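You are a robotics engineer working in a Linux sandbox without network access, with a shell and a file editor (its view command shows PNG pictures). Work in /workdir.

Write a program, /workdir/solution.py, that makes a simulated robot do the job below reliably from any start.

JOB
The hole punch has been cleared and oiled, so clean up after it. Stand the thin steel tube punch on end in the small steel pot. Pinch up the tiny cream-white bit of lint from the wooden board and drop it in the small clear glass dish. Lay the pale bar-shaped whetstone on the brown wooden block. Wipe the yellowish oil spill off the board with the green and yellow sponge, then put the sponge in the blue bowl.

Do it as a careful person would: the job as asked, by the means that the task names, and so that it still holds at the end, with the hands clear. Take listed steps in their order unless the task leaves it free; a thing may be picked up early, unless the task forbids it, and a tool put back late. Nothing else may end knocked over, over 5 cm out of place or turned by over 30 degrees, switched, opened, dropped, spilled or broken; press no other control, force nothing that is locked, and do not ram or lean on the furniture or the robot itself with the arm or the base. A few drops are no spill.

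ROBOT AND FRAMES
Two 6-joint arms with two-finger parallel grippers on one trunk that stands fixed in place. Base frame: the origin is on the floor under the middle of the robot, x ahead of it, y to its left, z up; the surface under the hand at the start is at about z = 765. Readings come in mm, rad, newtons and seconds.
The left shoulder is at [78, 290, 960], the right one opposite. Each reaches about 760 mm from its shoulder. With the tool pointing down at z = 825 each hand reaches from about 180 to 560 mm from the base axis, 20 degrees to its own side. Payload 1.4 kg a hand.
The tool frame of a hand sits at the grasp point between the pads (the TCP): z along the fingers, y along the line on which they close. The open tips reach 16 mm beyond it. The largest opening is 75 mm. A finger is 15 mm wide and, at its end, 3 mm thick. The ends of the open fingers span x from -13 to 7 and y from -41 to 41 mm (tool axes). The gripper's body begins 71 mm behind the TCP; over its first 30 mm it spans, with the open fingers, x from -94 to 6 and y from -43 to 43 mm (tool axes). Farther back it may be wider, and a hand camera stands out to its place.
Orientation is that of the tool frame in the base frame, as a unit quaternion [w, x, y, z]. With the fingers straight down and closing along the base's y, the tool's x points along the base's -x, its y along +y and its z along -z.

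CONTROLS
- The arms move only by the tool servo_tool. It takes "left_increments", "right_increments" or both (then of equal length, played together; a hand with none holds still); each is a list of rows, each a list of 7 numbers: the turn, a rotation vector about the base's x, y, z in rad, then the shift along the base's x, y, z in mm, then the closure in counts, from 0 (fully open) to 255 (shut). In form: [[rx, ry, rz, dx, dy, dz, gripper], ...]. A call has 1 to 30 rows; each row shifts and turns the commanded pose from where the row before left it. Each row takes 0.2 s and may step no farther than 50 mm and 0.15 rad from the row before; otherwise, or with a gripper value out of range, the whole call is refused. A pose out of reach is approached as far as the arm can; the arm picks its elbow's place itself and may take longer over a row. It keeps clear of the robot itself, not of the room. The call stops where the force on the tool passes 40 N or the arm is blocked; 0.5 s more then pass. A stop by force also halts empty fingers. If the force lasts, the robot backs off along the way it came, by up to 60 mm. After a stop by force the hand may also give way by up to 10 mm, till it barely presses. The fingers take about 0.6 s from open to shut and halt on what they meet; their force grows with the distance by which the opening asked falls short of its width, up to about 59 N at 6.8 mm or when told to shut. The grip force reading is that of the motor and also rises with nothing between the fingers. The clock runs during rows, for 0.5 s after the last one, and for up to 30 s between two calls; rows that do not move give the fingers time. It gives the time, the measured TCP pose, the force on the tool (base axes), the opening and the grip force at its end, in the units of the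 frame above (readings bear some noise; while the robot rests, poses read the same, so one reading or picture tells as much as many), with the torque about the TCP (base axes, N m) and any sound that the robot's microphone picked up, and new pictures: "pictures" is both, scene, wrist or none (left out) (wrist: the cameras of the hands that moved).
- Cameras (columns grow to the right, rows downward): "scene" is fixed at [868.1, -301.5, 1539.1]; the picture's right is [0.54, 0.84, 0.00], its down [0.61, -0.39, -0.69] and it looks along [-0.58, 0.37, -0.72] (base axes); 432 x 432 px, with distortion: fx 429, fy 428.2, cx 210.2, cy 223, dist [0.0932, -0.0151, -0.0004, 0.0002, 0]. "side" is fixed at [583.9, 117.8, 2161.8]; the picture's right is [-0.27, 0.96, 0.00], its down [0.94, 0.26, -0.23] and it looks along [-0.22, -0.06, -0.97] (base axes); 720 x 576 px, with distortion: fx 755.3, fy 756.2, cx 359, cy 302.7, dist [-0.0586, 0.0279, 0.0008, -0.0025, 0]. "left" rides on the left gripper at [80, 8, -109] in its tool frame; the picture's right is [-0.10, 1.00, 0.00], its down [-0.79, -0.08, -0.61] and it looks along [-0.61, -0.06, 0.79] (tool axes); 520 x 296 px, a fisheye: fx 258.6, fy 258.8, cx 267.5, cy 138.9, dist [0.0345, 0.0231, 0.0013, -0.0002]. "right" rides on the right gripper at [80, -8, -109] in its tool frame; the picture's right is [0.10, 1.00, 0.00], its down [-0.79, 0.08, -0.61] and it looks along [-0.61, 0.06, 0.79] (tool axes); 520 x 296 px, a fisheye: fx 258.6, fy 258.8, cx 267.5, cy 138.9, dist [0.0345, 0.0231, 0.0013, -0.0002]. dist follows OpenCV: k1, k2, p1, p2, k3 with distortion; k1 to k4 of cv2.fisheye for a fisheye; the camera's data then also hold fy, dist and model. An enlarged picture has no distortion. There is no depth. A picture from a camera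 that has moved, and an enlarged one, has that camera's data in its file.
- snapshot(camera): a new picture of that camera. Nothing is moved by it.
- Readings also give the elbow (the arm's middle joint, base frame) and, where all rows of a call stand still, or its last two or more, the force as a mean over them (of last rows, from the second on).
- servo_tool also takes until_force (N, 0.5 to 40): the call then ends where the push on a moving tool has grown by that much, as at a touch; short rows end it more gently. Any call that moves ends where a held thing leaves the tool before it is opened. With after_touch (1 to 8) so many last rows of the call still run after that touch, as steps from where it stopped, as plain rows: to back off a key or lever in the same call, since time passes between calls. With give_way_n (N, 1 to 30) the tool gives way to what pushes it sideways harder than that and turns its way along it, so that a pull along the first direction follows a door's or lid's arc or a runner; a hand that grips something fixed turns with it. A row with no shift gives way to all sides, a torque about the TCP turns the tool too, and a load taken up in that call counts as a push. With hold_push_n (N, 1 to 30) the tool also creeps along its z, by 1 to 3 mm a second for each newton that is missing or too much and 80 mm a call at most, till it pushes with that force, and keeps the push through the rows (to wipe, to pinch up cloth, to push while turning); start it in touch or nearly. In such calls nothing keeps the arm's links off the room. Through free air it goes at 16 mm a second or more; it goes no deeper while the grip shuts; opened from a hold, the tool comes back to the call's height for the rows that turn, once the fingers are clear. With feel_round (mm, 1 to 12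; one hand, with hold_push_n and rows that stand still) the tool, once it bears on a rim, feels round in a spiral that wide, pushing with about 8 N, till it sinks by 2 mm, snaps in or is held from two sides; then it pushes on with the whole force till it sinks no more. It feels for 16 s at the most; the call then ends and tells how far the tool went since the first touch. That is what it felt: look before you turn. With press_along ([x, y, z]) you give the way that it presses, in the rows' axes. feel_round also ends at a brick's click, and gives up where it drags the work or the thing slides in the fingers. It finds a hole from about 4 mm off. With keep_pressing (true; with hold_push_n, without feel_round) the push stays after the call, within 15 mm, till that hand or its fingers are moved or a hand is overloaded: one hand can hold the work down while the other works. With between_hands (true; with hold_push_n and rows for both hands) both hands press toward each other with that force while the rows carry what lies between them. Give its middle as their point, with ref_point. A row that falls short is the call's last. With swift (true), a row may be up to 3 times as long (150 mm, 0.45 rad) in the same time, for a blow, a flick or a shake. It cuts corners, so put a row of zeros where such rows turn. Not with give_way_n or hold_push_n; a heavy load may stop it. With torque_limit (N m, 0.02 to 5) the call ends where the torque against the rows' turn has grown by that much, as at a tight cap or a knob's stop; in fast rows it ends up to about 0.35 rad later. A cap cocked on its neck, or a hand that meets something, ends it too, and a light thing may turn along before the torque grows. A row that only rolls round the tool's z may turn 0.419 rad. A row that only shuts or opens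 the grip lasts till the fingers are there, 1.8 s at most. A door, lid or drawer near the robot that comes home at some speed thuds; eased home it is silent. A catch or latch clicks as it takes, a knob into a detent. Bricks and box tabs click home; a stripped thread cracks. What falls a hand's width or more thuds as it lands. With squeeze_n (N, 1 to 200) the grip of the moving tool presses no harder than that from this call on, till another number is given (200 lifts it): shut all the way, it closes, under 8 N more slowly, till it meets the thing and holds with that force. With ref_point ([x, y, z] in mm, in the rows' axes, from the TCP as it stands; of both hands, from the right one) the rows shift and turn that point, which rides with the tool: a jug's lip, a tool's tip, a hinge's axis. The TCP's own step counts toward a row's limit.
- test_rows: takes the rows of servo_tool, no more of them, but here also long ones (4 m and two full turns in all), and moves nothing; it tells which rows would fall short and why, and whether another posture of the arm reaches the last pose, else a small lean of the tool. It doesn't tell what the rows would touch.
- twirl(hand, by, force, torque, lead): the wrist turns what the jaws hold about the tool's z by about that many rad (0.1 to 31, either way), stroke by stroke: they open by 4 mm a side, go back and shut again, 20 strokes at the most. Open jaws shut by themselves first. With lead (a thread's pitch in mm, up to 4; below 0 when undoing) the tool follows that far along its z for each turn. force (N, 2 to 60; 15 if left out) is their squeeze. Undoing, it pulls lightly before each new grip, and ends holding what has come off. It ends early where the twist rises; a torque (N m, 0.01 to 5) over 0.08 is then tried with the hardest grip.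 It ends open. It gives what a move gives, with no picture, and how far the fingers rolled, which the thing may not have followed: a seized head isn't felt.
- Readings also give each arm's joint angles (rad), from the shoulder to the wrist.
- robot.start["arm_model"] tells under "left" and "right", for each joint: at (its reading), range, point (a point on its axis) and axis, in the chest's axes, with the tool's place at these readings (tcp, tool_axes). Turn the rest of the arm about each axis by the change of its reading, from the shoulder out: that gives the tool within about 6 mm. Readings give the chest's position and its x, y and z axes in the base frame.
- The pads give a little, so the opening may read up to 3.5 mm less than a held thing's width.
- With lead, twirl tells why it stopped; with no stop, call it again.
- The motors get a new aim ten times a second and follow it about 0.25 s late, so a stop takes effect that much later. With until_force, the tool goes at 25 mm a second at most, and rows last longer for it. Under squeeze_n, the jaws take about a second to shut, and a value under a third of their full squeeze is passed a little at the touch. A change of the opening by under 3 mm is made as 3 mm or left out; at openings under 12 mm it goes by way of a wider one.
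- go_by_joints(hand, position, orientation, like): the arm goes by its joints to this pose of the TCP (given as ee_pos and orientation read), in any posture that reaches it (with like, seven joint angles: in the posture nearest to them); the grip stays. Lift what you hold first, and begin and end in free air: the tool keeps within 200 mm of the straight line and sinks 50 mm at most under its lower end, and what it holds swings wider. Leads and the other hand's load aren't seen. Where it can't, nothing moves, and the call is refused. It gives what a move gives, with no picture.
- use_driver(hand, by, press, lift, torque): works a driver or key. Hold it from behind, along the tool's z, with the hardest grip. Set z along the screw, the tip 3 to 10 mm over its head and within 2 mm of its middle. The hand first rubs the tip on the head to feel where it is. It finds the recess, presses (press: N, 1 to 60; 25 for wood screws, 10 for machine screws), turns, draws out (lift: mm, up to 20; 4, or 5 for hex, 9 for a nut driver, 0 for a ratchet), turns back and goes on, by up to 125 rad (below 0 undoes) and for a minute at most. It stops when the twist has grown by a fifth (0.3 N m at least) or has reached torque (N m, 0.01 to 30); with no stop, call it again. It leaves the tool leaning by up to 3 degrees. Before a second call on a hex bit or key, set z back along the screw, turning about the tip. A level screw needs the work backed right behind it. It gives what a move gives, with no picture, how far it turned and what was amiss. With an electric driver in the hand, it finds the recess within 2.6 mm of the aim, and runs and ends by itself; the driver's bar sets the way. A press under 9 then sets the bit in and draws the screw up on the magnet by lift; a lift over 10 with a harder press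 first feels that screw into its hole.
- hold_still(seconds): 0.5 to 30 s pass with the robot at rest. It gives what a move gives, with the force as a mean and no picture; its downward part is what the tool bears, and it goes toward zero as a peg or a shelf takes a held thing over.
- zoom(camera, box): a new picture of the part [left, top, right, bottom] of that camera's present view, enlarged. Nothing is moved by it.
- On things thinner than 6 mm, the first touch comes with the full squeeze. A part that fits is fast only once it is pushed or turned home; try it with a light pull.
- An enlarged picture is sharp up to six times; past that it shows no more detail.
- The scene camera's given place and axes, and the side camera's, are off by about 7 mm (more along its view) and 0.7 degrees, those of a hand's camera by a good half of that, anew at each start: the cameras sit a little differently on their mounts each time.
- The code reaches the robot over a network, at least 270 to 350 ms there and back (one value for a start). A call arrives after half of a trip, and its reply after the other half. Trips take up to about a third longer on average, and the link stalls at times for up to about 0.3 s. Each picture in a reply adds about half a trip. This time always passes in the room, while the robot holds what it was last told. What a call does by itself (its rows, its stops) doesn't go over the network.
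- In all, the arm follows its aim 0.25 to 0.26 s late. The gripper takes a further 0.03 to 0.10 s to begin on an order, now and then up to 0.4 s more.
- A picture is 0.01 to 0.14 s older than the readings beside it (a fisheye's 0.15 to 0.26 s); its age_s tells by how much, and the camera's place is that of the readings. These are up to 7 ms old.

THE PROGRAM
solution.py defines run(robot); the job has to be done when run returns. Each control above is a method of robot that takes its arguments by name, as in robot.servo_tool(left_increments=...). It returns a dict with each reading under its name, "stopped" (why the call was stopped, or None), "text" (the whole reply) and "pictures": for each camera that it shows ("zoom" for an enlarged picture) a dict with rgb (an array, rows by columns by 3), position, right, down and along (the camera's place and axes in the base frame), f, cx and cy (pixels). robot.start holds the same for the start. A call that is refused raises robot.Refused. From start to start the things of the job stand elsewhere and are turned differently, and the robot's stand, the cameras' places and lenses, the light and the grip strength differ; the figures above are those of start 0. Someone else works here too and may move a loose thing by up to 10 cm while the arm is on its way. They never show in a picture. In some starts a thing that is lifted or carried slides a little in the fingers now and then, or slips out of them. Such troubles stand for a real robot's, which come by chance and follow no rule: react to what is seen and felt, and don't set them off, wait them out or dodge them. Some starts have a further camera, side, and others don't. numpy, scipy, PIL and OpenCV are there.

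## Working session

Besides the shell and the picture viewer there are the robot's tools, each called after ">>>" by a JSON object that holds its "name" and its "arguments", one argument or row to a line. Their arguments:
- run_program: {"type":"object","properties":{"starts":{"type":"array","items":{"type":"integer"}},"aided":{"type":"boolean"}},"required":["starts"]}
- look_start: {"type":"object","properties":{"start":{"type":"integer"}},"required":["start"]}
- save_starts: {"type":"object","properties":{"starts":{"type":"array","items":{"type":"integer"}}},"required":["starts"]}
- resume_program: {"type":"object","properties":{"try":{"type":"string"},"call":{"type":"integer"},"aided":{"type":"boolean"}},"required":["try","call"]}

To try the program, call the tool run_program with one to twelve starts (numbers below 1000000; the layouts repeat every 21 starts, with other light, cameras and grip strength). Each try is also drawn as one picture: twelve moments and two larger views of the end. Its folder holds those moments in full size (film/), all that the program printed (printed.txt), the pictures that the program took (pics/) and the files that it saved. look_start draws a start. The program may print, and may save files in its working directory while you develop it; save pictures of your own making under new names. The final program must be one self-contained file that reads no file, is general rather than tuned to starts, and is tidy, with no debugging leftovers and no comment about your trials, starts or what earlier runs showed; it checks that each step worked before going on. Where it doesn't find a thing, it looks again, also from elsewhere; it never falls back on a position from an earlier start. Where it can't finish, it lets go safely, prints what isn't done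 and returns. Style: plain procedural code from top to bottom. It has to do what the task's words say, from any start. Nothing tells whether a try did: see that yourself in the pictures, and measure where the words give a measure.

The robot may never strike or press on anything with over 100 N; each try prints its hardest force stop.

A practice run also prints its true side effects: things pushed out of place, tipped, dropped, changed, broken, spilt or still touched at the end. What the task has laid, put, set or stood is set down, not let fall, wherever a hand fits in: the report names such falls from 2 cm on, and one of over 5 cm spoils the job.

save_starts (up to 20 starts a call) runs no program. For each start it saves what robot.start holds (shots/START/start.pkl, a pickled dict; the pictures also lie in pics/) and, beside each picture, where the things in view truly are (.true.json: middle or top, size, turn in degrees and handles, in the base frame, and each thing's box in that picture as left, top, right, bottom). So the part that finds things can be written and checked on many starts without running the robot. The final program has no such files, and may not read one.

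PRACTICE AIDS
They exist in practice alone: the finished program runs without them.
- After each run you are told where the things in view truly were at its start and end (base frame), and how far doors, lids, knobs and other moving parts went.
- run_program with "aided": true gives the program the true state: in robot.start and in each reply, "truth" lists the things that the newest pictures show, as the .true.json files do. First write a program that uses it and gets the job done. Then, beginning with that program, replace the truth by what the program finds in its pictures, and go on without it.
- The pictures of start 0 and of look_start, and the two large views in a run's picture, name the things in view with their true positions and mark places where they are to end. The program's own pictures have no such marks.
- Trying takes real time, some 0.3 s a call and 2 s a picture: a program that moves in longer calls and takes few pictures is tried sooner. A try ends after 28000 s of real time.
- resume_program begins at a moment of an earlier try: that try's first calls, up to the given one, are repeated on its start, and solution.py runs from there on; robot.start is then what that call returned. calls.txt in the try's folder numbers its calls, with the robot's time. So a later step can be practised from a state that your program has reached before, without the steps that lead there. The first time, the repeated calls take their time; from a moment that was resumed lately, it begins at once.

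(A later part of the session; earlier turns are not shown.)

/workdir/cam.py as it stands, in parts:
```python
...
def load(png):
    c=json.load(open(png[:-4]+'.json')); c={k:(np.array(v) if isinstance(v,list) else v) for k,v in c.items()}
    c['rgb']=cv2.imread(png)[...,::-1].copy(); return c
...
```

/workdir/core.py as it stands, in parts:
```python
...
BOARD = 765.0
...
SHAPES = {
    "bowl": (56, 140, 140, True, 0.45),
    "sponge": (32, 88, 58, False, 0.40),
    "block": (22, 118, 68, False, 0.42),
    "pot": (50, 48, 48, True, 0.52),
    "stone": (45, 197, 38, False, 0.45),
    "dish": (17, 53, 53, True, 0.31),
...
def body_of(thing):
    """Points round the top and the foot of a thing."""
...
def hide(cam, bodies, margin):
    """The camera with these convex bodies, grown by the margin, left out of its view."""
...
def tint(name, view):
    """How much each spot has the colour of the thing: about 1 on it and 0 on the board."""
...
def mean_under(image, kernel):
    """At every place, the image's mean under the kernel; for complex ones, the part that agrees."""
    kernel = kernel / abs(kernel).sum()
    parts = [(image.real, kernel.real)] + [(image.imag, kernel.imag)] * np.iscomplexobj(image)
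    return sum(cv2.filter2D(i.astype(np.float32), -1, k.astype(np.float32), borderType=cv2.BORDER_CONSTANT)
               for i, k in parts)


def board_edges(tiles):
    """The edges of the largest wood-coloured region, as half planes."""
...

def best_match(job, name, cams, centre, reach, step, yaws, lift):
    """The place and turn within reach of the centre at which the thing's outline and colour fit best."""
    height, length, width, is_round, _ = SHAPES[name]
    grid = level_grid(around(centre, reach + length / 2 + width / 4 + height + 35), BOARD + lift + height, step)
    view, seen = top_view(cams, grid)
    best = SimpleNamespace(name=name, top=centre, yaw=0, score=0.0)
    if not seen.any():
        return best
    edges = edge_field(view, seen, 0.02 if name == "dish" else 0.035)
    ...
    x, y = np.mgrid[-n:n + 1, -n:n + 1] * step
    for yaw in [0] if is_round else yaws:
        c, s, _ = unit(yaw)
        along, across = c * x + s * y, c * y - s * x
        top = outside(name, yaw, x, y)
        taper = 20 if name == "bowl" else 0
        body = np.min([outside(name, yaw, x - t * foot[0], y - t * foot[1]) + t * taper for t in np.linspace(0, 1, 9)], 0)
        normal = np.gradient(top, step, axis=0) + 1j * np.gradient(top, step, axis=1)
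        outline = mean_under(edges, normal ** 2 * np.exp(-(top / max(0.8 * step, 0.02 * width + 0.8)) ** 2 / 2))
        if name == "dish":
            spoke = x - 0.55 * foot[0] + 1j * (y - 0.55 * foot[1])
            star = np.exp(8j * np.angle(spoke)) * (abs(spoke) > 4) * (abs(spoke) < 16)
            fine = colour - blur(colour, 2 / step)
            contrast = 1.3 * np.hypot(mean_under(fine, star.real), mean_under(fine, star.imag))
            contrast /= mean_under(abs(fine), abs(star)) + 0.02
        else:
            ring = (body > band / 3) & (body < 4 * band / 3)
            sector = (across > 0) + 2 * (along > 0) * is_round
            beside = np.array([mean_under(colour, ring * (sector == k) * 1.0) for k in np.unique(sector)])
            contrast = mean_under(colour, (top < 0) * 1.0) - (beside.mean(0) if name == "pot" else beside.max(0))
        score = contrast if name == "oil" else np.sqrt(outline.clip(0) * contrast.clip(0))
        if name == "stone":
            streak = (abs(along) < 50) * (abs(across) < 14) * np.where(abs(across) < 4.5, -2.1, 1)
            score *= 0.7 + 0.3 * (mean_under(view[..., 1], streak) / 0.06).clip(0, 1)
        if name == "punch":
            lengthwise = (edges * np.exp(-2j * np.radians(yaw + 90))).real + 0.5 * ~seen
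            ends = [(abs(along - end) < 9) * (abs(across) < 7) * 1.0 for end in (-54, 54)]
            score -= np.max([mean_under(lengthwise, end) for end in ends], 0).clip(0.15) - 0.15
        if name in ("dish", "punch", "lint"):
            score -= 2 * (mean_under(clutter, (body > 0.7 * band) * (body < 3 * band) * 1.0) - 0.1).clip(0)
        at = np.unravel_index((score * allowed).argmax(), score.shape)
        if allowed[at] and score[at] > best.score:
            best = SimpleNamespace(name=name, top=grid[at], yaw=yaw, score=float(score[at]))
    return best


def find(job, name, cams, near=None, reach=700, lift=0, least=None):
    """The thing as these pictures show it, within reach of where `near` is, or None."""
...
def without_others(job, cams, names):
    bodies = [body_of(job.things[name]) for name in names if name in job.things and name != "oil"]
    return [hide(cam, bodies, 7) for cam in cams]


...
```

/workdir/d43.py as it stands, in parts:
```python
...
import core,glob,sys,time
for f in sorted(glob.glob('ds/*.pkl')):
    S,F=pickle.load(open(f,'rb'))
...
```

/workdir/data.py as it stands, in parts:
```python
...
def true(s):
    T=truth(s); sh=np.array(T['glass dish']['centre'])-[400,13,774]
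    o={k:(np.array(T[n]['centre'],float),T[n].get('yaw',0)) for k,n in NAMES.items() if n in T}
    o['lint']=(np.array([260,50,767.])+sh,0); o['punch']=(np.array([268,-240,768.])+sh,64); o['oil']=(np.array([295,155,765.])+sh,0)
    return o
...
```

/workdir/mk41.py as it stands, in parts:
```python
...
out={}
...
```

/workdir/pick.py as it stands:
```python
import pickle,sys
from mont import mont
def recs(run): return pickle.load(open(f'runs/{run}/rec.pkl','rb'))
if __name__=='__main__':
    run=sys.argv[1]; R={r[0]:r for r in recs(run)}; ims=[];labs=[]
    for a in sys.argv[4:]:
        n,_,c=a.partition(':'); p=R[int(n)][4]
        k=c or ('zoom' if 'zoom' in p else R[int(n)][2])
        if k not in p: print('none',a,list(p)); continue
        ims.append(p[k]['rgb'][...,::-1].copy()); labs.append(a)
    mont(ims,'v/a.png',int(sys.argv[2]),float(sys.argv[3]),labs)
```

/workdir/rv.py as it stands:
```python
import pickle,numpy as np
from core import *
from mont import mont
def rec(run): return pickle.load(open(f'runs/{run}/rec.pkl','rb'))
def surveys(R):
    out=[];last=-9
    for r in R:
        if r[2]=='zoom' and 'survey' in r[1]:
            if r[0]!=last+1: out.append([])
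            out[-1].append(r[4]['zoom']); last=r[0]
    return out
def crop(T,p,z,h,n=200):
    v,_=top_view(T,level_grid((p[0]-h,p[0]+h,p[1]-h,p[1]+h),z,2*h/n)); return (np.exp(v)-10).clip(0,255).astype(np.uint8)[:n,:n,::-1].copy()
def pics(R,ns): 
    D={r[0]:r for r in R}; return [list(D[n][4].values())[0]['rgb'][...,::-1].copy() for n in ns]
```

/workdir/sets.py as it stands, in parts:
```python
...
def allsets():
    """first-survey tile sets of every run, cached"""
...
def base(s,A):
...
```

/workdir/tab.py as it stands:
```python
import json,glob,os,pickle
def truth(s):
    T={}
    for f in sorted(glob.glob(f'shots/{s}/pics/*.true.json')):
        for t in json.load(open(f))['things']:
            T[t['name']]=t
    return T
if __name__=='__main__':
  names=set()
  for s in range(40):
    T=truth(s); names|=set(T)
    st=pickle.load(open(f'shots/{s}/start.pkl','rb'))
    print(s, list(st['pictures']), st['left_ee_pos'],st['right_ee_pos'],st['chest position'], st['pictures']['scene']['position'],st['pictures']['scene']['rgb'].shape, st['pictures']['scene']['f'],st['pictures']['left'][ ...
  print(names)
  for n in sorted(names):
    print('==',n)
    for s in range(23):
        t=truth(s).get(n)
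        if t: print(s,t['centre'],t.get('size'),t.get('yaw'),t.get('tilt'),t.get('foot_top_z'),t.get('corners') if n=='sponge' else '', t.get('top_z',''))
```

View /workdir/v/a.png

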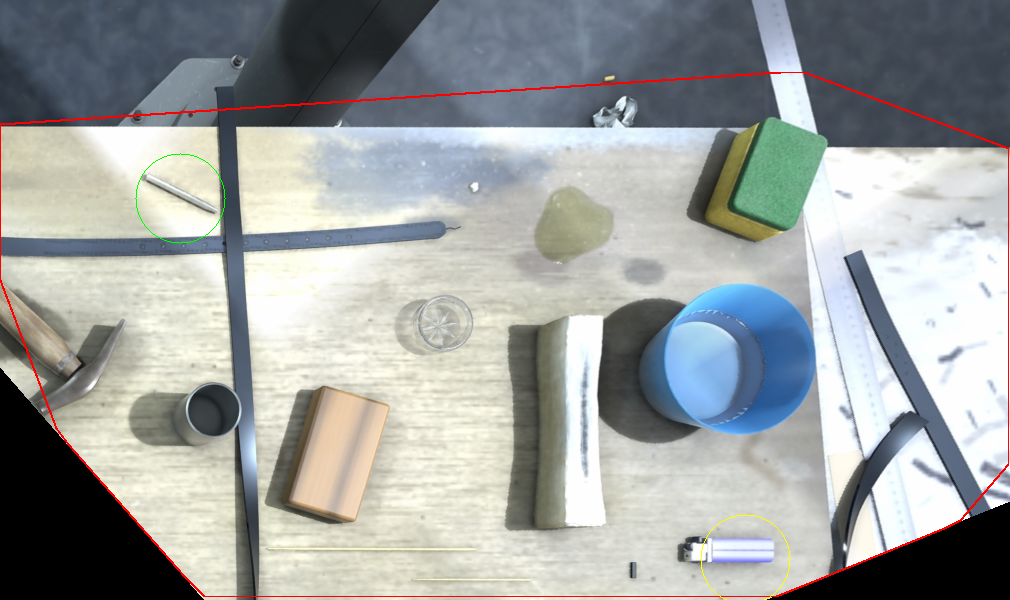

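```bash
cd /workdir; ls ds | wc -l; ls ds | head -70 | tr '\n' ' '; cat mk41.py; cat data.py; ls runs | wc -l; ls runs/*/rec.pkl | wc -l; du -sh runs; df -h . | tail -1; cat sets.py | head -40
```

```text
41
009_start2.pkl 009_start30.pkl 009_start31.pkl 009_start33.pkl 009_start36.pkl 009_start39.pkl 014_start46.pkl 014_start51.pkl 014_start52.pkl 014_start60.pkl 015_start44.pkl 015_start51.pkl 015_start57.pkl 015_start60.pkl 016_start64.pkl 016_start66.pkl 016_start68.pkl 016_start69.pkl 016_start70.pkl 016_start71.pkl 017_start74.pkl 017_start76.pkl 017_start77.pkl 017_start79.pkl 017_start80.pkl 017_start82.pkl 017_start83.pkl 018_start84.pkl 018_start87.pkl 018_start90.pkl 019_start84.pkl 019_start87.pkl 019_start90.pkl 020_start85.pkl 020_start86.pkl 020_start88.pkl 021_start102.pkl 021_start107.pkl 021_start109.pkl 021_start130.pkl 021_start93.pkl # dataset of surveys: per run, list of (tiles, truth dict at that time), map offset
from rv import *
import glob,os,re
N={'fine hole punch': 'punch', 'tool pot': 'pot', 'bit of lint': 'lint', 'glass dish': 'dish', 'whetstone': 'stone', 'burnishing block': 'block', 'sponge': 'sponge', 'water bowl': 'bowl'}
out={}
for d in sorted(glob.glob('runs/0*')):
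    run=d[5:]
    if not os.path.exists(d+'/rec.pkl') or int(run[:3])<9: continue
    try: R=rec(run)
    except Exception as e: print(run,e); continue
    T={};S=[];last=-9
    for r in R:
        for t in r[3].get('truth') or []:
            if t['name'] in N: T[N[t['name']]]=(np.array(t['centre']),t.get('yaw'))
        if r[2]=='zoom' and 'survey' in r[1]:
            if r[0]!=last+1: S.append([[],None,r[0]])
            S[-1][0].append(r[4]['zoom']); S[-1][1]=dict(T); last=r[0]
    log=open(d+'/log.txt').read()
    F={}
    for n in SHAPES:
        m=re.search(r'find %s s \[([^\]]*)\] (-?\d+) s([0-9.]+)'%n,log)
        if m: F[n]=SimpleNamespace(name=n,top=np.array(m.group(1).split(),float),yaw=float(m.group(2)),score=float(m.group(3)))
    if 'dish' not in F or len(S)<3 or 'lint' not in S[0][1]: print(run,'skip'); continue
    keep=[]
    for s in S[:6]:
        keep.append(s)
    pickle.dump((keep,F),open(f'ds/{run}.pkl','wb'))
    print(run,len(S),[ (s[1]['lint'][0]-s[1]['dish'][0]).round().astype(int).tolist() for s in keep[:4]])
from pick import recs
from tab import truth
import numpy as np,glob
NAMES=dict(punch='fine hole punch',pot='tool pot',lint='bit of lint',dish='glass dish',stone='whetstone',block='burnishing block',sponge='sponge',bowl='water bowl')
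def true(s):
    T=truth(s); sh=np.array(T['glass dish']['centre'])-[400,13,774]
    o={k:(np.array(T[n]['centre'],float),T[n].get('yaw',0)) for k,n in NAMES.items() if n in T}
    o['lint']=(np.array([260,50,767.])+sh,0); o['punch']=(np.array([268,-240,768.])+sh,64); o['oil']=(np.array([295,155,765.])+sh,0)
    return o
def tilesets():
    for s in (1,5,6,9,11,13,18,20):
        yield s,[r[4]['zoom'] for r in recs(f'006_start{s}') if r[1]=='tile']
80
68
4.7G	runs
/dev/vda        252G  8.0G   74G  10% /
import pickle,glob,os,re,numpy as np
from rv import *
from data import true,tilesets
def allsets():
    """first-survey tile sets of every run, cached"""
    C=pickle.load(open('v/sets.pkl','rb')) if os.path.exists('v/sets.pkl') else {s:T for s,T in tilesets()}
    n=len(C)
    for d in sorted(glob.glob('runs/0*_start*')):
        run=os.path.basename(d); s=int(run.split('start')[1])
        if int(run[:3])>=7 and s not in C and os.path.exists(d+'/rec.pkl'):
            C[s]=surveys(rec(run))[0]
    if len(C)!=n or not os.path.exists('v/sets.pkl'): pickle.dump(C,open('v/sets.pkl','wb'))
    return C

def base(s,A):
    f=f'v/base{s}.pkl'
    if os.path.exists(f): return pickle.load(open(f,'rb'))
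    job=SimpleNamespace(edges=board_edges(A),things={},done=set())
    for n in list(SHAPES)[:7]:
        t=find(job,n,without_others(job,A,list(job.things)))
        if t: job.things[n]=t
    pickle.dump(job,open(f,'wb')); return job
```

```bash
cd /workdir; for n in punch lint sponge; do echo $n; grep -h "find $n w" runs/0{1[5-9],2,3}*/log.txt | awk '{print $NF}' | sort | uniq -c | awk '{printf "%s:%s ",$2,$1}'; echo; done
```

```text
punch
none:111 s0.21:1 s0.22:1 s0.23:1 s0.24:4 s0.25:1 s0.26:2 s0.28:6 s0.30:4 s0.31:1 s0.32:6 s0.33:2 s0.34:4 s0.35:3 s0.36:1 s0.37:4 s0.38:4 s0.39:1 s0.40:3 s0.41:6 s0.42:8 s0.43:3 s0.44:4 s0.45:2 s0.46:4 s0.47:5 s0.48:3 s0.49:1 s0.50:1 s0.51:4 s0.53:1 s0.55:1 
lint
none:62 s0.28:1 s0.32:2 s0.39:1 s0.62:1 s0.63:2 s0.69:2 s0.72:1 s0.73:1 s0.74:2 s0.75:6 s0.76:1 s0.77:9 s0.78:4 s0.79:4 s0.80:2 s0.81:5 s0.82:4 s0.83:9 s0.84:8 s0.85:3 s0.86:7 s0.87:6 s0.88:3 s0.89:3 s0.90:1 s0.92:1 
sponge
none:86 s0.51:1 s0.52:1 s0.53:2 s0.54:1 s0.56:1 s0.57:1 s0.58:1 s0.60:2 s0.61:1 s0.62:2 s0.63:2 s0.65:1 s0.66:1 s0.67:3 s0.68:1 s0.69:6 s0.70:5 s0.71:4 s0.72:7 s0.73:2 s0.74:3 s0.75:3 s0.76:1 s0.77:2 s0.78:1 s0.79:3 s0.80:4 s0.81:2 s0.82:2 s0.83:2 s0.85:5 s0.86:2 s0.87:4 
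```

```bash
cd /workdir; cat > d51.py <<'E'
import sys,pickle,os,importlib
from sets import *
from data import true
C=allsets(); keys=sorted(C)[int(sys.argv[1])::2]
for s in keys:
    A=C[s]; tr=true(s%21); job=SimpleNamespace(edges=board_edges(A),things={},done=set()); out=f'{s:4d} '
    for n in SHAPES:
        c=without_others(job,A,list(job.things))
        near=SimpleNamespace(top=np.r_[tr[n][0][:2],BOARD+SHAPES[n][0]],yaw=0)
        t=find(job,n,c,near,25,0,0.01)
        r=find(job,n,[hide(x,[body_of(t)],10) for x in c],None,700,0,0.01)
        job.things[n]=t
        flag='!' if r.score>t.score-0.1 else ' '
        out+=f'{n[:3]} {t.score*100:2.0f}/{r.score*100:2.0f}'+(f'!({r.top[0]:.0f},{r.top[1]:.0f})' if flag=='!' else '')+' '
    print(out,flush=True)
E
python -c "from sets import *; print(len(allsets()))"; export OMP_NUM_THREADS=1; (python d51.py 0 > o1.txt &  python d51.py 1 > o2.txt; wait); sort -n o1.txt o2.txt
```

```text
49
Still running in the background as job /tmp/bash_jobs.1000/edd6115462f3 (pid 8730).
```

```bash
cat /tmp/bash_jobs.1000/edd6115462f3/stdout /tmp/bash_jobs.1000/edd6115462f3/stderr
```

```text
49
   0 bow 78/14 spo 74/11 blo 87/16 pot 79/45 sto 69/36 dis 54/16 oil 88/17 pun 53/33 lin 78/33 
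   1 bow 91/16 spo 71/24 blo 89/12 pot 81/51 sto 81/47 dis 57/21 oil 92/13 pun 74/32 lin 81/28 
   2 bow 93/11 spo 69/16 blo 89/ 8 pot 99/33 sto 92/43 dis 58/20 oil 85/12 pun 74/33 lin 84/53 
   4 bow 73/ 8 spo 77/21 blo 80/24 pot 83/46 sto 71/45 dis 54/22 oil 86/ 9 pun 65/30 lin 61/40 
   5 bow 80/11 spo 75/20 blo 55/27 pot 102/61 sto 59/24 dis 41/18 oil 90/ 3 pun 63/25 lin 68/37 
   6 bow 87/11 spo 61/23 blo 84/14 pot 90/49 sto 74/44 dis 57/23 oil 88/ 3 pun 84/28 lin 77/31 
   9 bow 91/ 8 spo 70/10 blo 84/21 pot 86/39 sto 71/36 dis 42/19 oil 75/ 9 pun 68/27 lin 87/50 
  11 bow 70/13 spo 76/24 blo 90/24 pot 81/50 sto 67/44 dis 53/23 oil 90/10 pun 61/32 lin 74/36 
  13 bow 87/18 spo 64/14 blo 96/22 pot 105/49 sto 76/42 dis 51/23 oil 75/ 3 pun 87/35 lin 71/38 
  18 bow 85/ 7 spo 61/17 blo 74/26 pot 84/42 sto 66/43 dis 51/18 oil 83/ 4 pun 64/30 lin 58/29 
  20 bow 91/13 spo 73/20 blo 87/18 pot 79/43 sto 91/42 dis 60/28 oil 78/ 7 pun 73/24 lin 77/22 
  30 bow 78/ 7 spo 74/20 blo 78/25 pot 84/46 sto 77/41 dis 56/12 oil 80/ 8 pun 59/34 lin 67/30 
  31 bow 84/ 7 spo 75/19 blo 68/21 pot 88/46 sto 75/42 dis 54/23 oil 85/ 0 pun 59/30 lin 71/23 
  33 bow 83/ 8 spo 65/15 blo 96/19 pot 100/47 sto 76/47 dis 57/25 oil 86/15 pun 78/29 lin 77/36 
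  36 bow 84/13 spo 66/18 blo 91/15 pot 99/38 sto 83/45 dis 55/23 oil 78/ 3 pun 79/31 lin 77/32 
  39 bow 84/ 7 spo 63/19 blo 66/16 pot 91/51 sto 64/36 dis 49/19 oil 88/10 pun 54/23 lin 68/23 
  44 bow 84/ 7 spo 64/18 blo 87/24 pot 92/41 sto 79/46 dis 56/22 oil 84/ 9 pun 73/34 lin 75/37 
  46 bow 88/ 7 spo 82/17 blo 95/30 pot 94/40 sto 75/48 dis 56/27 oil 76/ 4 pun 76/36 lin 80/32 
  51 bow 88/10 spo 65/17 blo 76/22 pot 90/48 sto 76/49 dis 45/14 oil 95/12 pun 65/37 lin 85/39 
  52 bow 93/13 spo 70/14 blo 88/14 pot 95/40 sto 79/43 dis 52/22 oil 82/10 pun 72/34 lin 83/29 
  57 bow 70/ 6 spo 66/10 blo 68/22 pot 95/42 sto 61/44 dis 51/19 oil 78/16 pun 69/34 lin 68/40 
  60 bow 92/12 spo 64/16 blo 92/26 pot 93/40 sto 82/48 dis 59/25 oil 92/ 4 pun 77/31 lin 74/35 
  64 bow 88/13 spo 76/15 blo 89/28 pot 80/56 sto 78/41 dis 53/19 oil 89/14 pun 66/38 lin 79/51 
  66 bow 70/13 spo 60/22 blo 56/11 pot 101/62 sto 61/34 dis 47/24 oil 77/ 2 pun 45/25 lin 68/28 
  68 bow 95/ 8 spo 75/ 4 blo 94/10 pot 75/37 sto 84/39 dis 55/19 oil 94/ 1 pun 75/28 lin 79/61 
  69 bow 81/14 spo 82/22 blo 92/17 pot 83/43 sto 70/40 dis 52/24 oil 103/11 pun 77/31 lin 72/22 
  70 bow 87/11 spo 77/18 blo 67/24 pot 98/51 sto 66/36 dis 37/21 oil 99/16 pun 36/36!(412,-1) lin 85/36 
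  71 bow 93/11 spo 78/14 blo 91/17 pot 96/40 sto 87/39 dis 53/19 oil 85/18 pun 67/36 lin 82/43 
  74 bow 83/11 spo 63/17 blo 84/19 pot 97/45 sto 74/43 dis 55/22 oil 85/ 6 pun 81/24 lin 73/29 
  76 bow 78/ 7 spo 74/16 blo 82/26 pot 102/47 sto 65/47 dis 50/20 oil 92/ 8 pun 70/25 lin 64/33 
  77 bow 90/13 spo 72/16 blo 88/23 pot 87/37 sto 80/26 dis 58/19 oil 86/17 pun 73/27 lin 82/30 
  79 bow 90/17 spo 67/17 blo 97/22 pot 100/42 sto 82/44 dis 53/21 oil 76/14 pun 83/33 lin 77/37 
  80 bow 77/ 7 spo 80/ 8 blo 58/28 pot 98/45 sto 60/38 dis 44/28 oil 95/13 pun 66/33 lin 56/ 0 
  82 bow 85/15 spo 65/20 blo 94/22 pot 83/40 sto 81/40 dis 55/20 oil 81/16 pun 79/42 lin 74/20 
  83 bow 85/10 spo 79/18 blo 76/18 pot 84/51 sto 72/46 dis 54/17 oil 70/10 pun 67/21 lin 74/35 
  84 bow 77/ 8 spo 65/22 blo 92/15 pot 83/46 sto 67/36 dis 50/21 oil 66/21 pun 79/43 lin 77/48 
  85 bow 83/17 spo 68/12 blo 91/26 pot 78/41 sto 74/46 dis 57/18 oil 102/ 9 pun 79/36 lin 68/29 
  86 bow 91/ 9 spo 75/16 blo 91/16 pot 92/41 sto 79/37 dis 54/29 oil 88/ 8 pun 68/25 lin 76/27 
  87 bow 83/12 spo 76/15 blo 85/18 pot 82/42 sto 78/46 dis 52/23 oil 87/16 pun 78/38 lin 78/16 
  88 bow 83/10 spo 82/16 blo 72/18 pot 91/49 sto 75/36 dis 49/24 oil 86/ 3 pun 60/19 lin 65/23 
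  90 bow 74/ 1 spo 76/ 4 blo 67/18 pot 99/53 sto 65/41 dis 55/17 oil 85/ 9 pun 68/32 lin 67/32 
  93 bow 76/ 8 spo 71/18 blo 93/18 pot 80/35 sto 75/46 dis 55/22 oil 96/13 pun 73/35 lin 65/21 
 102 bow 81/ 0 spo 56/ 9 blo 66/20 pot 92/42 sto 52/43!(360,4) dis 55/20 oil 79/11 pun 72/28 lin 67/33 
 107 bow 82/ 9 spo 78/18 blo 65/24 pot 97/44 sto 63/39 dis 41/27 oil 94/13 pun 62/32 lin 68/26 
 109 bow 91/ 8 spo 80/15 blo 92/19 pot 96/44 sto 82/47 dis 51/26 oil 80/13 pun 77/41 lin 78/46 
 130 bow 90/ 8 spo 76/16 blo 95/26 pot 94/36 sto 84/42 dis 59/27 oil 65/ 9 pun 75/27 lin 78/36 
 131 bow 81/12 spo 78/13 blo 90/20 pot 90/37 sto 86/55 dis 43/23 oil 86/12 pun 66/36 lin 87/30 
 135 bow 92/ 9 spo 79/16 blo 78/26 pot 83/41 sto 65/33 dis 43/17 oil 94/20 pun 65/31 lin 88/53 
 149 bow 84/ 8 spo 73/18 blo 69/22 pot 87/47 sto 60/37 dis 51/20 oil 86/17 pun 51/53!(729,276) lin 60/39 
```

```bash
cd /workdir; cat > d52.py <<'E'
from sets import *
from data import true
C=allsets(); ims=[];ims2=[]
for s in (149,70,84,82,109,64,87,51,66,39):
    A=C[s]; tr=true(s%21); job=base(s,A); c=without_others(job,A,list(job.things)); n='punch'
    t=find(job,n,c,SimpleNamespace(top=np.r_[tr[n][0][:2],768],yaw=0),25,0,0.01)
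    r=find(job,n,[hide(x,[body_of(t)],10) for x in c],None,700,0,0.01)
    for x,L in ((t,ims),(r,ims2)):
        im=crop(A,x.top,768,60,150); cv2.putText(im,f'{s} {x.score:.2f}',(3,145),0,0.45,(0,0,255),1); L.append(im)
    print(s,r.top)
cv2.imwrite('v/a.png',np.vstack([np.hstack(ims),np.hstack(ims2)]))
E
python d52.py
```

```text
149 [729.25 275.5  768.  ]
70 [ 4.1175e+02 -7.5000e-01  7.6800e+02]
84 [305.5  -40.75 768.  ]
82 [769.25 185.5  768.  ]
109 [425.5  -20.75 768.  ]
64 [ 449.25 -272.    768.  ]
87 [365.5  38.  768. ]
51 [411.75 -47.   768.  ]
66 [345.5   59.25 768.  ]
39 [406.75 -14.5  768.  ]
```

View /workdir/v/a.png

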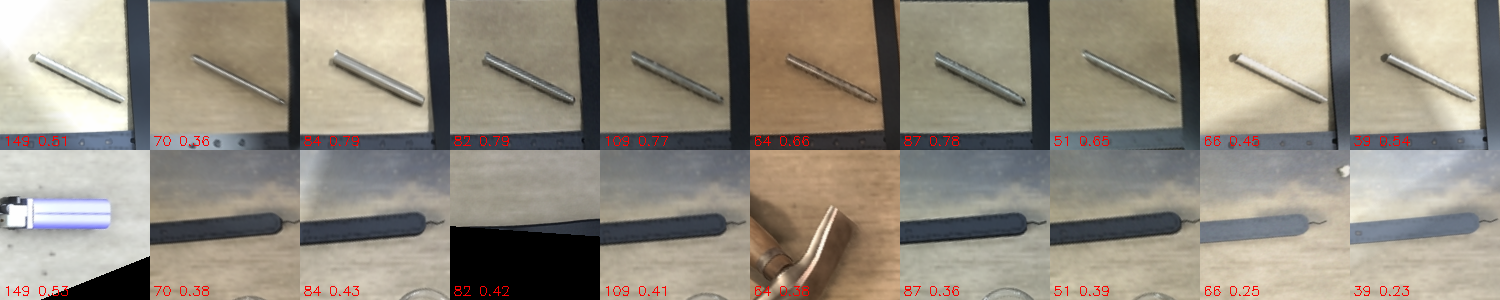

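```bash
cd /workdir; cat > d53.py <<'E'
import sys,re
src=open('core.py').read()
old='''        if name in ("dish", "punch", "lint"):
            score -= 2 *'''
new='''        if name == "punch":
            sides = [(abs(along) < 35) * (abs(across - side) < 3) * 1.0 for side in (-10, 10, -16, 16)]
            PARTS.append((yaw, grid, score.copy(), np.array([mean_under(clutter, s) for s in sides]), np.array([mean_under(lengthwise, s) for s in sides]),
               mean_under(clutter, (body > 0.7 * band) * (body < 3 * band) * 1.0), outline, contrast, mean_under(tint(name,view), (top < 0) * 1.0), allowed))
        if name in ("dish", "punch", "lint"):
            score -= 2 *'''
assert old in src
G={'PARTS':[]}; exec(src.replace(old,new),G)
from sets import *
from data import true
C=allsets(); out={}
for s in sorted(C)[int(sys.argv[1])::2]:
    A=C[s]; tr=true(s%21); job=base(s,A); c=without_others(job,A,list(job.things)); G['PARTS'].clear()
    G['best_match'](job,'punch',c,np.array([470,35,BOARD]),700,1.25,np.arange(-90,90,6)+4,0)
    rows=[]
    for yaw,grid,sc,cl,lw,ring,ol,ct,ti,al in G['PARTS']:
        sc=(sc*al).astype(np.float32); k=(sc>0.2)&(sc>=cv2.dilate(sc,np.ones((3,7) if abs(yaw)>45 else (7,3)).T)-1e-6)
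        d=np.linalg.norm(grid[k][:,:2]-tr['punch'][0][:2],axis=1)
        rows.append(np.c_[d,grid[k][:,:2],sc[k],cl[:,k].T,lw[:,k].T,ring[k],ol[k],ct[k],ti[k]])
    out[s]=np.vstack(rows)
pickle.dump(out,open(f'v/p{sys.argv[1]}.pkl','wb'))
E
export OMP_NUM_THREADS=1; time (python d53.py 0 &  python d53.py 1; wait)
```

```text
Still running in the background as job /tmp/bash_jobs.1000/2e53af56f9a1 (pid 8801).
```

```bash
cd /workdir; cat /tmp/bash_jobs.1000/2e53af56f9a1/stderr; cat > d54.py <<'E'
import pickle,numpy as np
D={**pickle.load(open('v/p0.pkl','rb')),**pickle.load(open('v/p1.pkl','rb'))}
np.set_printoptions(precision=2,suppress=True,linewidth=200)
def ev(name,f,show=False):
    m=[]
    for s,X in sorted(D.items()):
        sc=f(X); T=X[:,0]<16; F=X[:,0]>60
        i=np.where(T)[0][sc[T].argmax()]; j=np.where(F)[0][sc[F].argmax()]
        m.append((s,sc[i],sc[j]))
        if show and (sc[i]-sc[j]<0.25 or sc[i]<0.5): print(s,'T',round(sc[i],2),X[i,3:],'\n    F',round(sc[j],2),X[j,1:3].round(),X[j,3:])
    m=np.array(m); k=np.argsort(m[:,1]-m[:,2])[:4]
    print(name,'true',np.sort(m[:,1])[:4],'false',np.sort(m[:,2])[-4:],'margin',(m[:,1]-m[:,2])[k],m[k,0])
b=lambda X:X[:,3]-2*(X[:,12]-0.1).clip(0)
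ev('base',b,True)
for w in (1,2):
  for t in (0.1,0.2):
    ev(f'side10 {w} {t}',lambda X:X[:,3]-w*(X[:,4:6].max(1)-t).clip(0))
    ev(f'side4 {w} {t}',lambda X:X[:,3]-w*(X[:,4:8].max(1)-t).clip(0))
    ev(f'b+lw {w} {t}',lambda X:b(X)-w*(X[:,8:12].max(1)-t).clip(0)/2)
for t in (1.3,1.6,2): ev(f'b+tint {t}',lambda X:b(X)-0.3*(X[:,15]-t).clip(0))
E
python d54.py
```

```text
real	9m44.222s
user	18m25.844s
sys	0m6.356s
2 T 0.31 [0.35 0.08 0.06 0.06 0.04 0.27 0.21 0.05 0.   0.12 0.49 0.25 0.53] 
    F 0.28 [ 514. -478.] [ 0.4   0.22  0.15  0.18  0.09 -0.01  0.67 -0.    0.36  0.16  0.61  0.26  0.42]
4 T 0.53 [ 0.63  0.13  0.09  0.06  0.1   0.63 -0.03  0.06 -0.04  0.15  0.71  0.55  0.44] 
    F 0.28 [406.  -8.] [0.34 0.09 0.35 0.09 0.09 0.53 0.83 0.16 0.31 0.13 0.37 0.72 2.1 ]
6 T 0.08 [ 0.21  0.19  0.22  0.15  0.2   0.18  0.1  -0.01 -0.06  0.16  0.31  0.14  0.82] 
    F 0.3 [732. -94.] [0.4  0.21 0.09 0.13 0.06 0.26 0.2  0.46 0.02 0.15 0.34 0.47 1.2 ]
30 T 0.57 [ 0.61  0.05  0.11  0.05  0.11  0.39  0.01  0.01 -0.    0.12  0.66  0.57  0.52] 
    F 0.34 [ 608. -478.] [0.38 0.31 0.05 0.16 0.06 0.67 0.11 0.35 0.15 0.12 0.52 0.28 0.16]
36 T 0.12 [ 0.25  0.15  0.05  0.05  0.08  0.45  0.06  0.21 -0.01  0.17  0.41  0.16  0.43] 
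    F 0.22 [749. 106.] [0.22 0.11 0.05 0.03 0.05 0.51 0.09 0.1  0.03 0.07 0.35 0.14 0.06]
51 T 0.33 [0.33 0.07 0.05 0.04 0.03 0.26 0.16 0.07 0.01 0.06 0.4  0.27 0.24] 
    F 0.29 [ 505. -354.] [ 0.55  0.18  0.24  0.19  0.33 -0.19  0.32 -0.24 -0.14  0.23  0.57  0.53  0.7 ]Traceback (most recent call last):
  File "/workdir/d54.py", line 14, in <module>
    ev('base',b,True)
    ~~^^^^^^^^^^^^^^^
  File "/workdir/d54.py", line 8, in ev
    i=np.where(T)[0][sc[T].argmax()]; j=np.where(F)[0][sc[F].argmax()]
                     ~~~~~~~~~~~~^^
ValueError: attempt to get argmax of an empty sequence
```

```bash
cd /workdir; sed -i 's/T=X\[:,0\]<16; F=X\[:,0\]>60/T=X[:,0]<28; F=X[:,0]>70/; s/^def ev/for s in D: D[s]=np.vstack([D[s],np.r_[999,np.zeros(15)]])\ndef ev/' d54.py; python d54.py
```

```text
4 T 0.53 [ 0.63  0.13  0.09  0.06  0.1   0.63 -0.03  0.06 -0.04  0.15  0.71  0.55  0.44] 
    F 0.28 [406.  -8.] [0.34 0.09 0.35 0.09 0.09 0.53 0.83 0.16 0.31 0.13 0.37 0.72 2.1 ]
6 T 0.08 [ 0.21  0.19  0.22  0.15  0.2   0.18  0.1  -0.01 -0.06  0.16  0.31  0.14  0.82] 
    F 0.3 [732. -94.] [0.4  0.21 0.09 0.13 0.06 0.26 0.2  0.46 0.02 0.15 0.34 0.47 1.2 ]
30 T 0.57 [ 0.61  0.05  0.11  0.05  0.11  0.39  0.01  0.01 -0.    0.12  0.66  0.57  0.52] 
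    F 0.34 [ 608. -478.] [0.38 0.31 0.05 0.16 0.06 0.67 0.11 0.35 0.15 0.12 0.52 0.28 0.16]
66 T 0.44 [ 0.51  0.07  0.14  0.06  0.15  0.38  0.02  0.   -0.01  0.14  0.58  0.46  0.49] 
    F 0.24 [346.  61.] [0.24 0.1  0.1  0.09 0.08 0.49 0.52 0.23 0.17 0.1  0.14 0.42 1.54]
70 T 0.38 [0.47 0.1  0.14 0.07 0.15 0.24 0.19 0.09 0.04 0.15 0.64 0.34 0.1 ] 
    F 0.26 [415. -32.] [0.35 0.07 0.35 0.06 0.04 0.42 0.81 0.12 0.26 0.15 0.38 0.66 2.47]
149 T 0.49 [0.58 0.05 0.07 0.08 0.08 0.46 0.03 0.04 0.02 0.15 0.63 0.54 0.55] 
    F 0.49 [730. 275.] [0.5  0.08 0.19 0.05 0.12 0.23 0.4  0.08 0.16 0.1  0.5  0.49 1.94]
base true [0.08 0.38 0.44 0.49] false [0.36 0.36 0.37 0.49] margin [-0.21 -0.    0.12  0.2 ] [  6. 149.  70.  66.]
side10 1 0.1 true [0.21 0.43 0.48 0.55] false [0.33 0.4  0.41 0.41] margin [-0.08  0.1   0.15  0.18] [  6.  70.  51. 149.]
side4 1 0.1 true [0.19 0.42 0.47 0.52] false [0.32 0.33 0.39 0.41] margin [-0.1   0.18  0.22  0.23] [  6. 149.  70.  66.]
b+lw 1 0.1 true [0.05 0.24 0.26 0.3 ] false [0.24 0.25 0.3  0.34] margin [-0.07 -0.03  0.11  0.17] [  6. 149.  11.   4.]
side10 1 0.2 true [0.27 0.47 0.52 0.56] false [0.43 0.5  0.5  0.51] margin [-0.13  0.05  0.05  0.09] [  6.  70.  51. 149.]
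side4 1 0.2 true [0.26 0.47 0.52 0.56] false [0.42 0.43 0.49 0.5 ] margin [-0.13  0.09  0.14  0.15] [  6. 149.  51. 107.]
b+lw 1 0.2 true [0.08 0.29 0.31 0.35] false [0.26 0.29 0.35 0.39] margin [-0.08 -0.03  0.16  0.17] [  6. 149.  11.   4.]
side10 2 0.1 true [0.16 0.38 0.45 0.45] false [0.27 0.28 0.29 0.32] margin [-0.05  0.21  0.22  0.26] [  6.  66.  70. 149.]
side4 2 0.1 true [0.12 0.38 0.38 0.42] false [0.25 0.27 0.29 0.32] margin [-0.08  0.19  0.21  0.26] [  6.  66.  70. 149.]
b+lw 2 0.1 true [-0.03  0.01  0.06  0.11] false [0.23 0.23 0.24 0.34] margin [-0.17 -0.16 -0.05 -0.03] [149.  11.   6.  44.]
side10 2 0.2 true [0.27 0.47 0.52 0.56] false [0.4  0.46 0.48 0.5 ] margin [-0.12  0.09  0.1   0.13] [  6. 149.  51.  70.]
side4 2 0.2 true [0.26 0.47 0.52 0.56] false [0.39 0.4  0.45 0.5 ] margin [-0.13  0.09  0.18  0.2 ] [  6. 149.  70. 107.]
b+lw 2 0.2 true [0.07 0.08 0.16 0.21] false [0.25 0.29 0.33 0.34] margin [-0.07 -0.06  0.01  0.07] [149.  11.   6.  84.]
b+tint 1.3 true [0.08 0.38 0.44 0.49] false [0.34 0.34 0.34 0.35] margin [-0.21  0.15  0.16  0.23] [  6. 149.  70.  30.]
b+tint 1.6 true [0.08 0.38 0.44 0.49] false [0.35 0.36 0.37 0.39] margin [-0.21  0.1   0.16  0.2 ] [  6. 149.  70.  66.]
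b+tint 2 true [0.08 0.38 0.44 0.49] false [0.35 0.36 0.37 0.49] margin [-0.21 -0.    0.16  0.2 ] [  6. 149.  70.  66.]
```

```bash
cd /workdir; sed -i 's/T=X\[:,0\]<28/T=X[:,0]<40/; /^ev(.base/,$d' d54.py; cat >> d54.py <<'E'
ev('base',b)
for w in (1,1.5,2):
  for t in (0.1,0.13):
    ev(f'side4 {w} {t}',lambda X:X[:,3]-w*(X[:,4:8].max(1)-t).clip(0))
    ev(f'side4+tint {w} {t}',lambda X:X[:,3]-w*(X[:,4:8].max(1)-t).clip(0)-0.3*(X[:,15]-1.3).clip(0))
    ev(f'side(mean2)+tint {w} {t}',lambda X:X[:,3]-w*(np.maximum(X[:,4]+X[:,6],X[:,5]+X[:,7])/2-t).clip(0)-0.3*(X[:,15]-1.3).clip(0))
print(np.sort([X[X[:,0]<40][X[X[:,0]<40][:,3].argmax(),15] for X in D.values()]))
E
python d54.py
```

```text
base true [0.38 0.44 0.49 0.53] false [0.36 0.36 0.37 0.49] margin [-0.    0.12  0.2   0.23] [149.  70.  66.  30.]
side4 1 0.1 true [0.42 0.47 0.52 0.57] false [0.32 0.33 0.39 0.41] margin [0.18 0.22 0.23 0.25] [149.  70.  66. 107.]
side4+tint 1 0.1 true [0.42 0.47 0.52 0.57] false [0.32 0.32 0.33 0.38] margin [0.22 0.25 0.27 0.28] [ 70. 149. 107.  66.]
side(mean2)+tint 1 0.1 true [0.43 0.47 0.54 0.58] false [0.34 0.36 0.37 0.39] margin [0.16 0.25 0.26 0.26] [ 70. 149. 107.  66.]
side4 1 0.13 true [0.45 0.5  0.55 0.58] false [0.35 0.36 0.42 0.44] margin [0.15 0.22 0.22 0.26] [149.  70. 107.  66.]
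side4+tint 1 0.13 true [0.45 0.5  0.55 0.58] false [0.35 0.35 0.35 0.41] margin [0.22 0.24 0.24 0.28] [ 70. 149. 107.  66.]
side(mean2)+tint 1 0.13 true [0.46 0.5  0.57 0.58] false [0.37 0.39 0.4  0.42] margin [0.16 0.23 0.23 0.26] [ 70. 107. 149.  66.]
side4 1.5 0.1 true [0.4  0.44 0.45 0.54] false [0.28 0.3  0.32 0.36] margin [0.21 0.22 0.22 0.31] [ 66. 149.  70.  39.]
side4+tint 1.5 0.1 true [0.4  0.44 0.45 0.54] false [0.28 0.3  0.31 0.33] margin [0.22 0.26 0.28 0.34] [ 70. 149.  66. 107.]
side(mean2)+tint 1.5 0.1 true [0.4  0.45 0.48 0.57] false [0.31 0.32 0.33 0.33] margin [0.23 0.25 0.28 0.31] [ 70. 149.  66.   0.]
side4 1.5 0.13 true [0.45 0.49 0.5  0.58] false [0.31 0.35 0.37 0.41] margin [0.18 0.24 0.25 0.28] [149.  70.  66. 107.]
side4+tint 1.5 0.13 true [0.45 0.49 0.5  0.58] false [0.31 0.35 0.35 0.35] margin [0.24 0.24 0.3  0.3 ] [149.  70. 107.  66.]
side(mean2)+tint 1.5 0.13 true [0.45 0.5  0.52 0.58] false [0.35 0.35 0.37 0.37] margin [0.23 0.24 0.28 0.28] [ 70. 149.  66. 107.]
side4 2 0.1 true [0.38 0.38 0.42 0.52] false [0.25 0.27 0.29 0.32] margin [0.19 0.21 0.26 0.29] [ 66.  70. 149.  39.]
side4+tint 2 0.1 true [0.38 0.38 0.42 0.52] false [0.24 0.27 0.29 0.32] margin [0.21 0.26 0.26 0.31] [ 70.  66. 149.  84.]
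side(mean2)+tint 2 0.1 true [0.38 0.41 0.43 0.55] false [0.27 0.28 0.3  0.32] margin [0.21 0.26 0.27 0.29] [ 70. 149.  66.   0.]
side4 2 0.13 true [0.44 0.44 0.48 0.58] false [0.31 0.31 0.35 0.38] margin [0.2  0.23 0.24 0.3 ] [149.  70.  66.  84.]
side4+tint 2 0.13 true [0.44 0.44 0.48 0.58] false [0.3  0.31 0.35 0.35] margin [0.23 0.24 0.31 0.31] [ 70. 149.  66.  84.]
side(mean2)+tint 2 0.13 true [0.44 0.47 0.49 0.58] false [0.32 0.34 0.35 0.35] margin [0.23 0.24 0.29 0.3 ] [ 70. 149.   0.  66.]
[0.1  0.41 0.44 0.45 0.52 0.52 0.55 0.56 0.58 0.58 0.59 0.59 0.61 0.65 0.68 0.69 0.7  0.72 0.72 0.73 0.73 0.74 0.79 0.8  0.81 0.81 0.83 0.83 0.84 0.84 0.85 0.87 0.87 0.89 0.89 0.91 0.93 0.94 0.95
 0.96 0.96 0.98 1.   1.   1.01 1.01 1.03 1.04 1.05]
```

```bash
cd /workdir; python - <<'E'
s=open('core.py').read()
old=s[s.index('''        if name == "punch":
            lengthwise'''):s.index("        at = np.unravel_index((score * allowed)")]
new='''        if name == "punch":
            lengthwise = (edges * np.exp(-2j * np.radians(yaw + 90))).real + 0.5 * ~seen
            ends = [(abs(along - end) < 9) * (abs(across) < 7) * 1.0 for end in (-54, 54)]
            sides = [(abs(along) < 35) * (abs(across - side) < 3) * 1.0 for side in (-16, -10, 10, 16)]
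            score -= (np.max([mean_under(lengthwise, end) for end in ends], 0) - 0.15).clip(0)
            score -= 1.5 * (np.max([mean_under(clutter, side) for side in sides], 0) - 0.13).clip(0)
            score -= 0.3 * (mean_under(tint(name, view), (top < 0) * 1.0) - 1.3).clip(0)
        if name in ("dish", "lint"):
            score -= 2 * (mean_under(clutter, (body > 0.7 * band) * (body < 3 * band) * 1.0) - 0.1).clip(0)
'''
open('core.py','w').write(s.replace(old,new))
E
cat > d55.py <<'E'
from sets import *
from data import true
C=allsets(); ims=[];ims2=[]
for s in (102,57,76,131,66,80):
    A=C[s]; tr=true(s%21); job=base(s,A); c=without_others(job,A,['bowl','sponge','block','pot']); n='stone'
    t=find(job,n,c,SimpleNamespace(top=np.r_[tr[n][0][:2],810],yaw=0),25,0,0.01)
    r=find(job,n,[hide(x,[body_of(t)],10) for x in c],None,700,0,0.01)
    for x,L in ((t,ims),(r,ims2)):
        im=crop(A,x.top,810,140,240); cv2.putText(im,f'{s} {x.score:.2f}',(3,235),0,0.5,(0,0,255),1); L.append(im)
        P=(body_of(x)[:33]-x.top)[:,1::-1]*240/280+120; cv2.polylines(im,[cv2.convexHull(P.astype(np.int32))],True,(0,255,0),1)
    print(s,r.top)
cv2.imwrite('v/a.png',np.vstack([np.hstack(ims),np.hstack(ims2)]))
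E
python d55.py
```

```text
102 [360.   4. 810.]
57 [358.  30. 810.]
76 [362.  36. 810.]
131 [ 208. -298.  810.]
66 [282.  58. 810.]
80 [276. 342. 810.]
```

View /workdir/v/a.png

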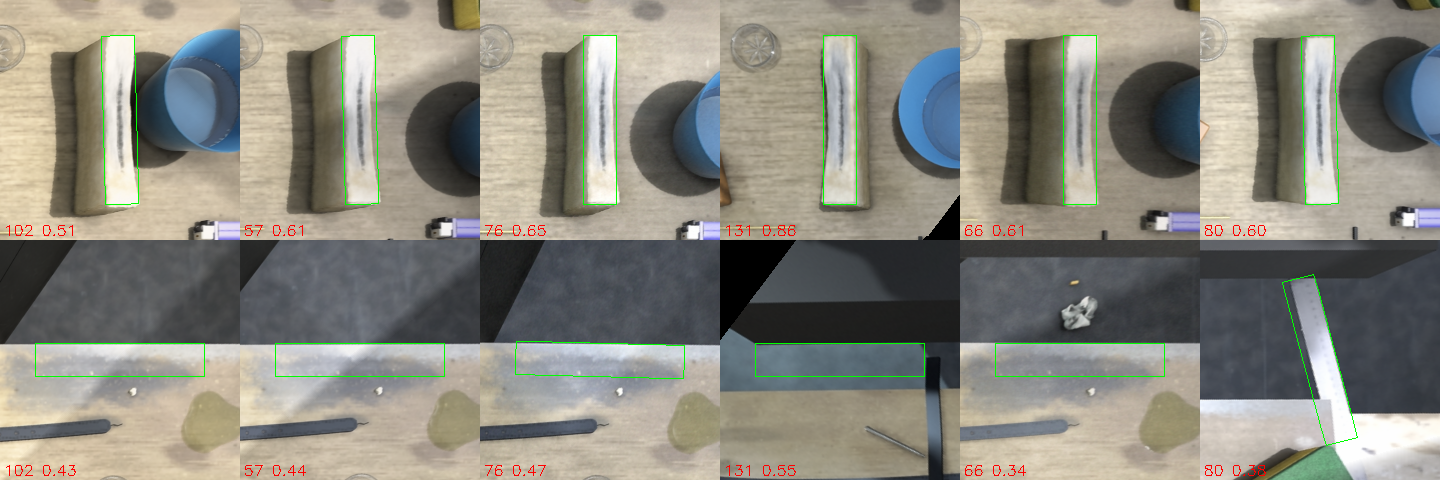

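```bash
cd /workdir; python - <<'E'
s=open('core.py').read()
old='''        outline = mean_under(edges, normal ** 2 * np.exp(-(top / max(0.8 * step, 0.02 * width + 0.8)) ** 2 / 2))
'''
new='''        rim = normal ** 2 * np.exp(-(top / max(0.8 * step, 0.02 * width + 0.8)) ** 2 / 2)
        outline = mean_under(edges, rim)
        if name == "stone":
            outline = np.minimum(outline, 1.3 * np.minimum(*(mean_under(edges, rim * (side * across > 0)) for side in (-1, 1))))
'''
assert old in s
open('core.py','w').write(s.replace(old,new))
E
cat > d56.py <<'E'
import sys
from sets import *
from data import true
C=allsets(); n='stone'
for s in sorted(C)[int(sys.argv[1])::2]:
    A=C[s]; tr=true(s%21); job=base(s,A); c=without_others(job,A,['bowl','sponge','block','pot'])
    t=find(job,n,c,SimpleNamespace(top=np.r_[tr[n][0][:2],810],yaw=0),25,0,0.01)
    r=find(job,n,[hide(x,[body_of(t)],10) for x in c],None,700,0,0.01)
    print(f'{s}:{t.score*100:.0f}/{r.score*100:.0f}',end=' ',flush=True)
E
export OMP_NUM_THREADS=1; (python d56.py 0 > o1.txt &  python d56.py 1 > o2.txt; wait); cat o1.txt o2.txt
```

```text
0:69/20 2:92/31 5:56/16 9:69/34 13:73/39 20:91/42 31:75/23 36:83/33 44:79/37 51:76/25 57:59/28 64:78/32 68:84/30 70:63/34 74:70/32 77:80/29 80:58/36 83:72/36 85:72/39 87:78/42 90:66/26 102:42/23 109:82/30 131:86/32 149:60/26 1:81/25 4:70/22 6:74/38 11:64/24 18:60/35 30:77/7 33:76/25 39:54/33 46:74/37 52:79/33 60:83/39 66:57/27 69:70/36 71:87/31 76:65/26 79:82/37 82:81/38 84:67/24 86:79/32 88:75/36 93:71/26 107:58/29 130:84/32 135:63/28 
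```

```bash
cd /workdir; python - <<'E'
s=open('core.py').read()
old='''            outline = np.minimum(outline, 1.3 * np.minimum(*(mean_under(edges, rim * (side * across > 0)) for side in (-1, 1))))
'''
new='''            halves = [mean_under(edges, rim * (side * across > 0)) for side in (-1, 1)]
            outline = np.minimum(outline, 1.8 * np.minimum(*halves))
'''
assert old in s
s=s.replace(old,new).replace('"stone": (45, 197, 38, False, 0.45)','"stone": (45, 197, 38, False, 0.42)')
open('core.py','w').write(s)
E
cat > d57.py <<'E'
import glob,pickle,sys
from core import *
import core_v4
for f in sorted(glob.glob('ds/*.pkl'))[int(sys.argv[1])::2]:
    S,F=pickle.load(open(f,'rb')); job=SimpleNamespace(edges=board_edges(S[0][0]))
    o=[]
    for T,tr,_ in S[::-1]:
        if tr['stone'][0][2]>805 and 'block' in F:
            t=find(job,'stone',T,F['block'],45,22,0.01); u=core_v4.find(job,'stone',T,F['block'],45,22,0.01); o.append(f'{t.score*100:.0f}({u.score*100:.0f})'); break
    t=find(job,'stone',S[0][0],F['block'],45,22,0.001)
    print(f[7:-4].replace('start',''),*o,f'empty {t.score*100 if t else 0:.0f}',end=' | ',flush=True)
E
export OMP_NUM_THREADS=1; (python d57.py 0 > o1.txt &  python d57.py 1 > o2.txt; wait); cat o1.txt o2.txt
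```

```text
2 80(80) empty 10 | 31 70(70) empty 5 | 36 62(62) empty 8 | 46 74(74) empty 8 | 52 81(81) empty 7 | 44 77(77) empty 12 | 57 70(70) empty 12 | 64 81(81) empty 10 | 68 74(74) empty 6 | 70 59(59) empty 25 | 74 84(84) empty 9 | 77 84(84) empty 11 | 80 62(62) empty 4 | 83 78(78) empty 3 | 87 67(67) empty 6 | 84 75(75) empty 19 | 90 74(74) empty 9 | 86 empty 14 | 102 empty 9 | 109 64(64) empty 9 | 93 74(74) empty 9 | 30 empty 8 | 33 72(72) empty 11 | 39 74(74) empty 5 | 51 75(75) empty 17 | 60 79(79) empty 9 | 51 72(72) empty 17 | 60 80(80) empty 9 | 66 67(67) empty 7 | 69 76(76) empty 10 | 71 85(85) empty 8 | 76 74(74) empty 12 | 79 81(81) empty 25 | 82 74(74) empty 7 | 84 empty 19 | 90 empty 9 | 87 67(67) empty 6 | 85 76(76) empty 12 | 88 empty 5 | 107 empty 6 | 130 79(79) empty 8 | 
```

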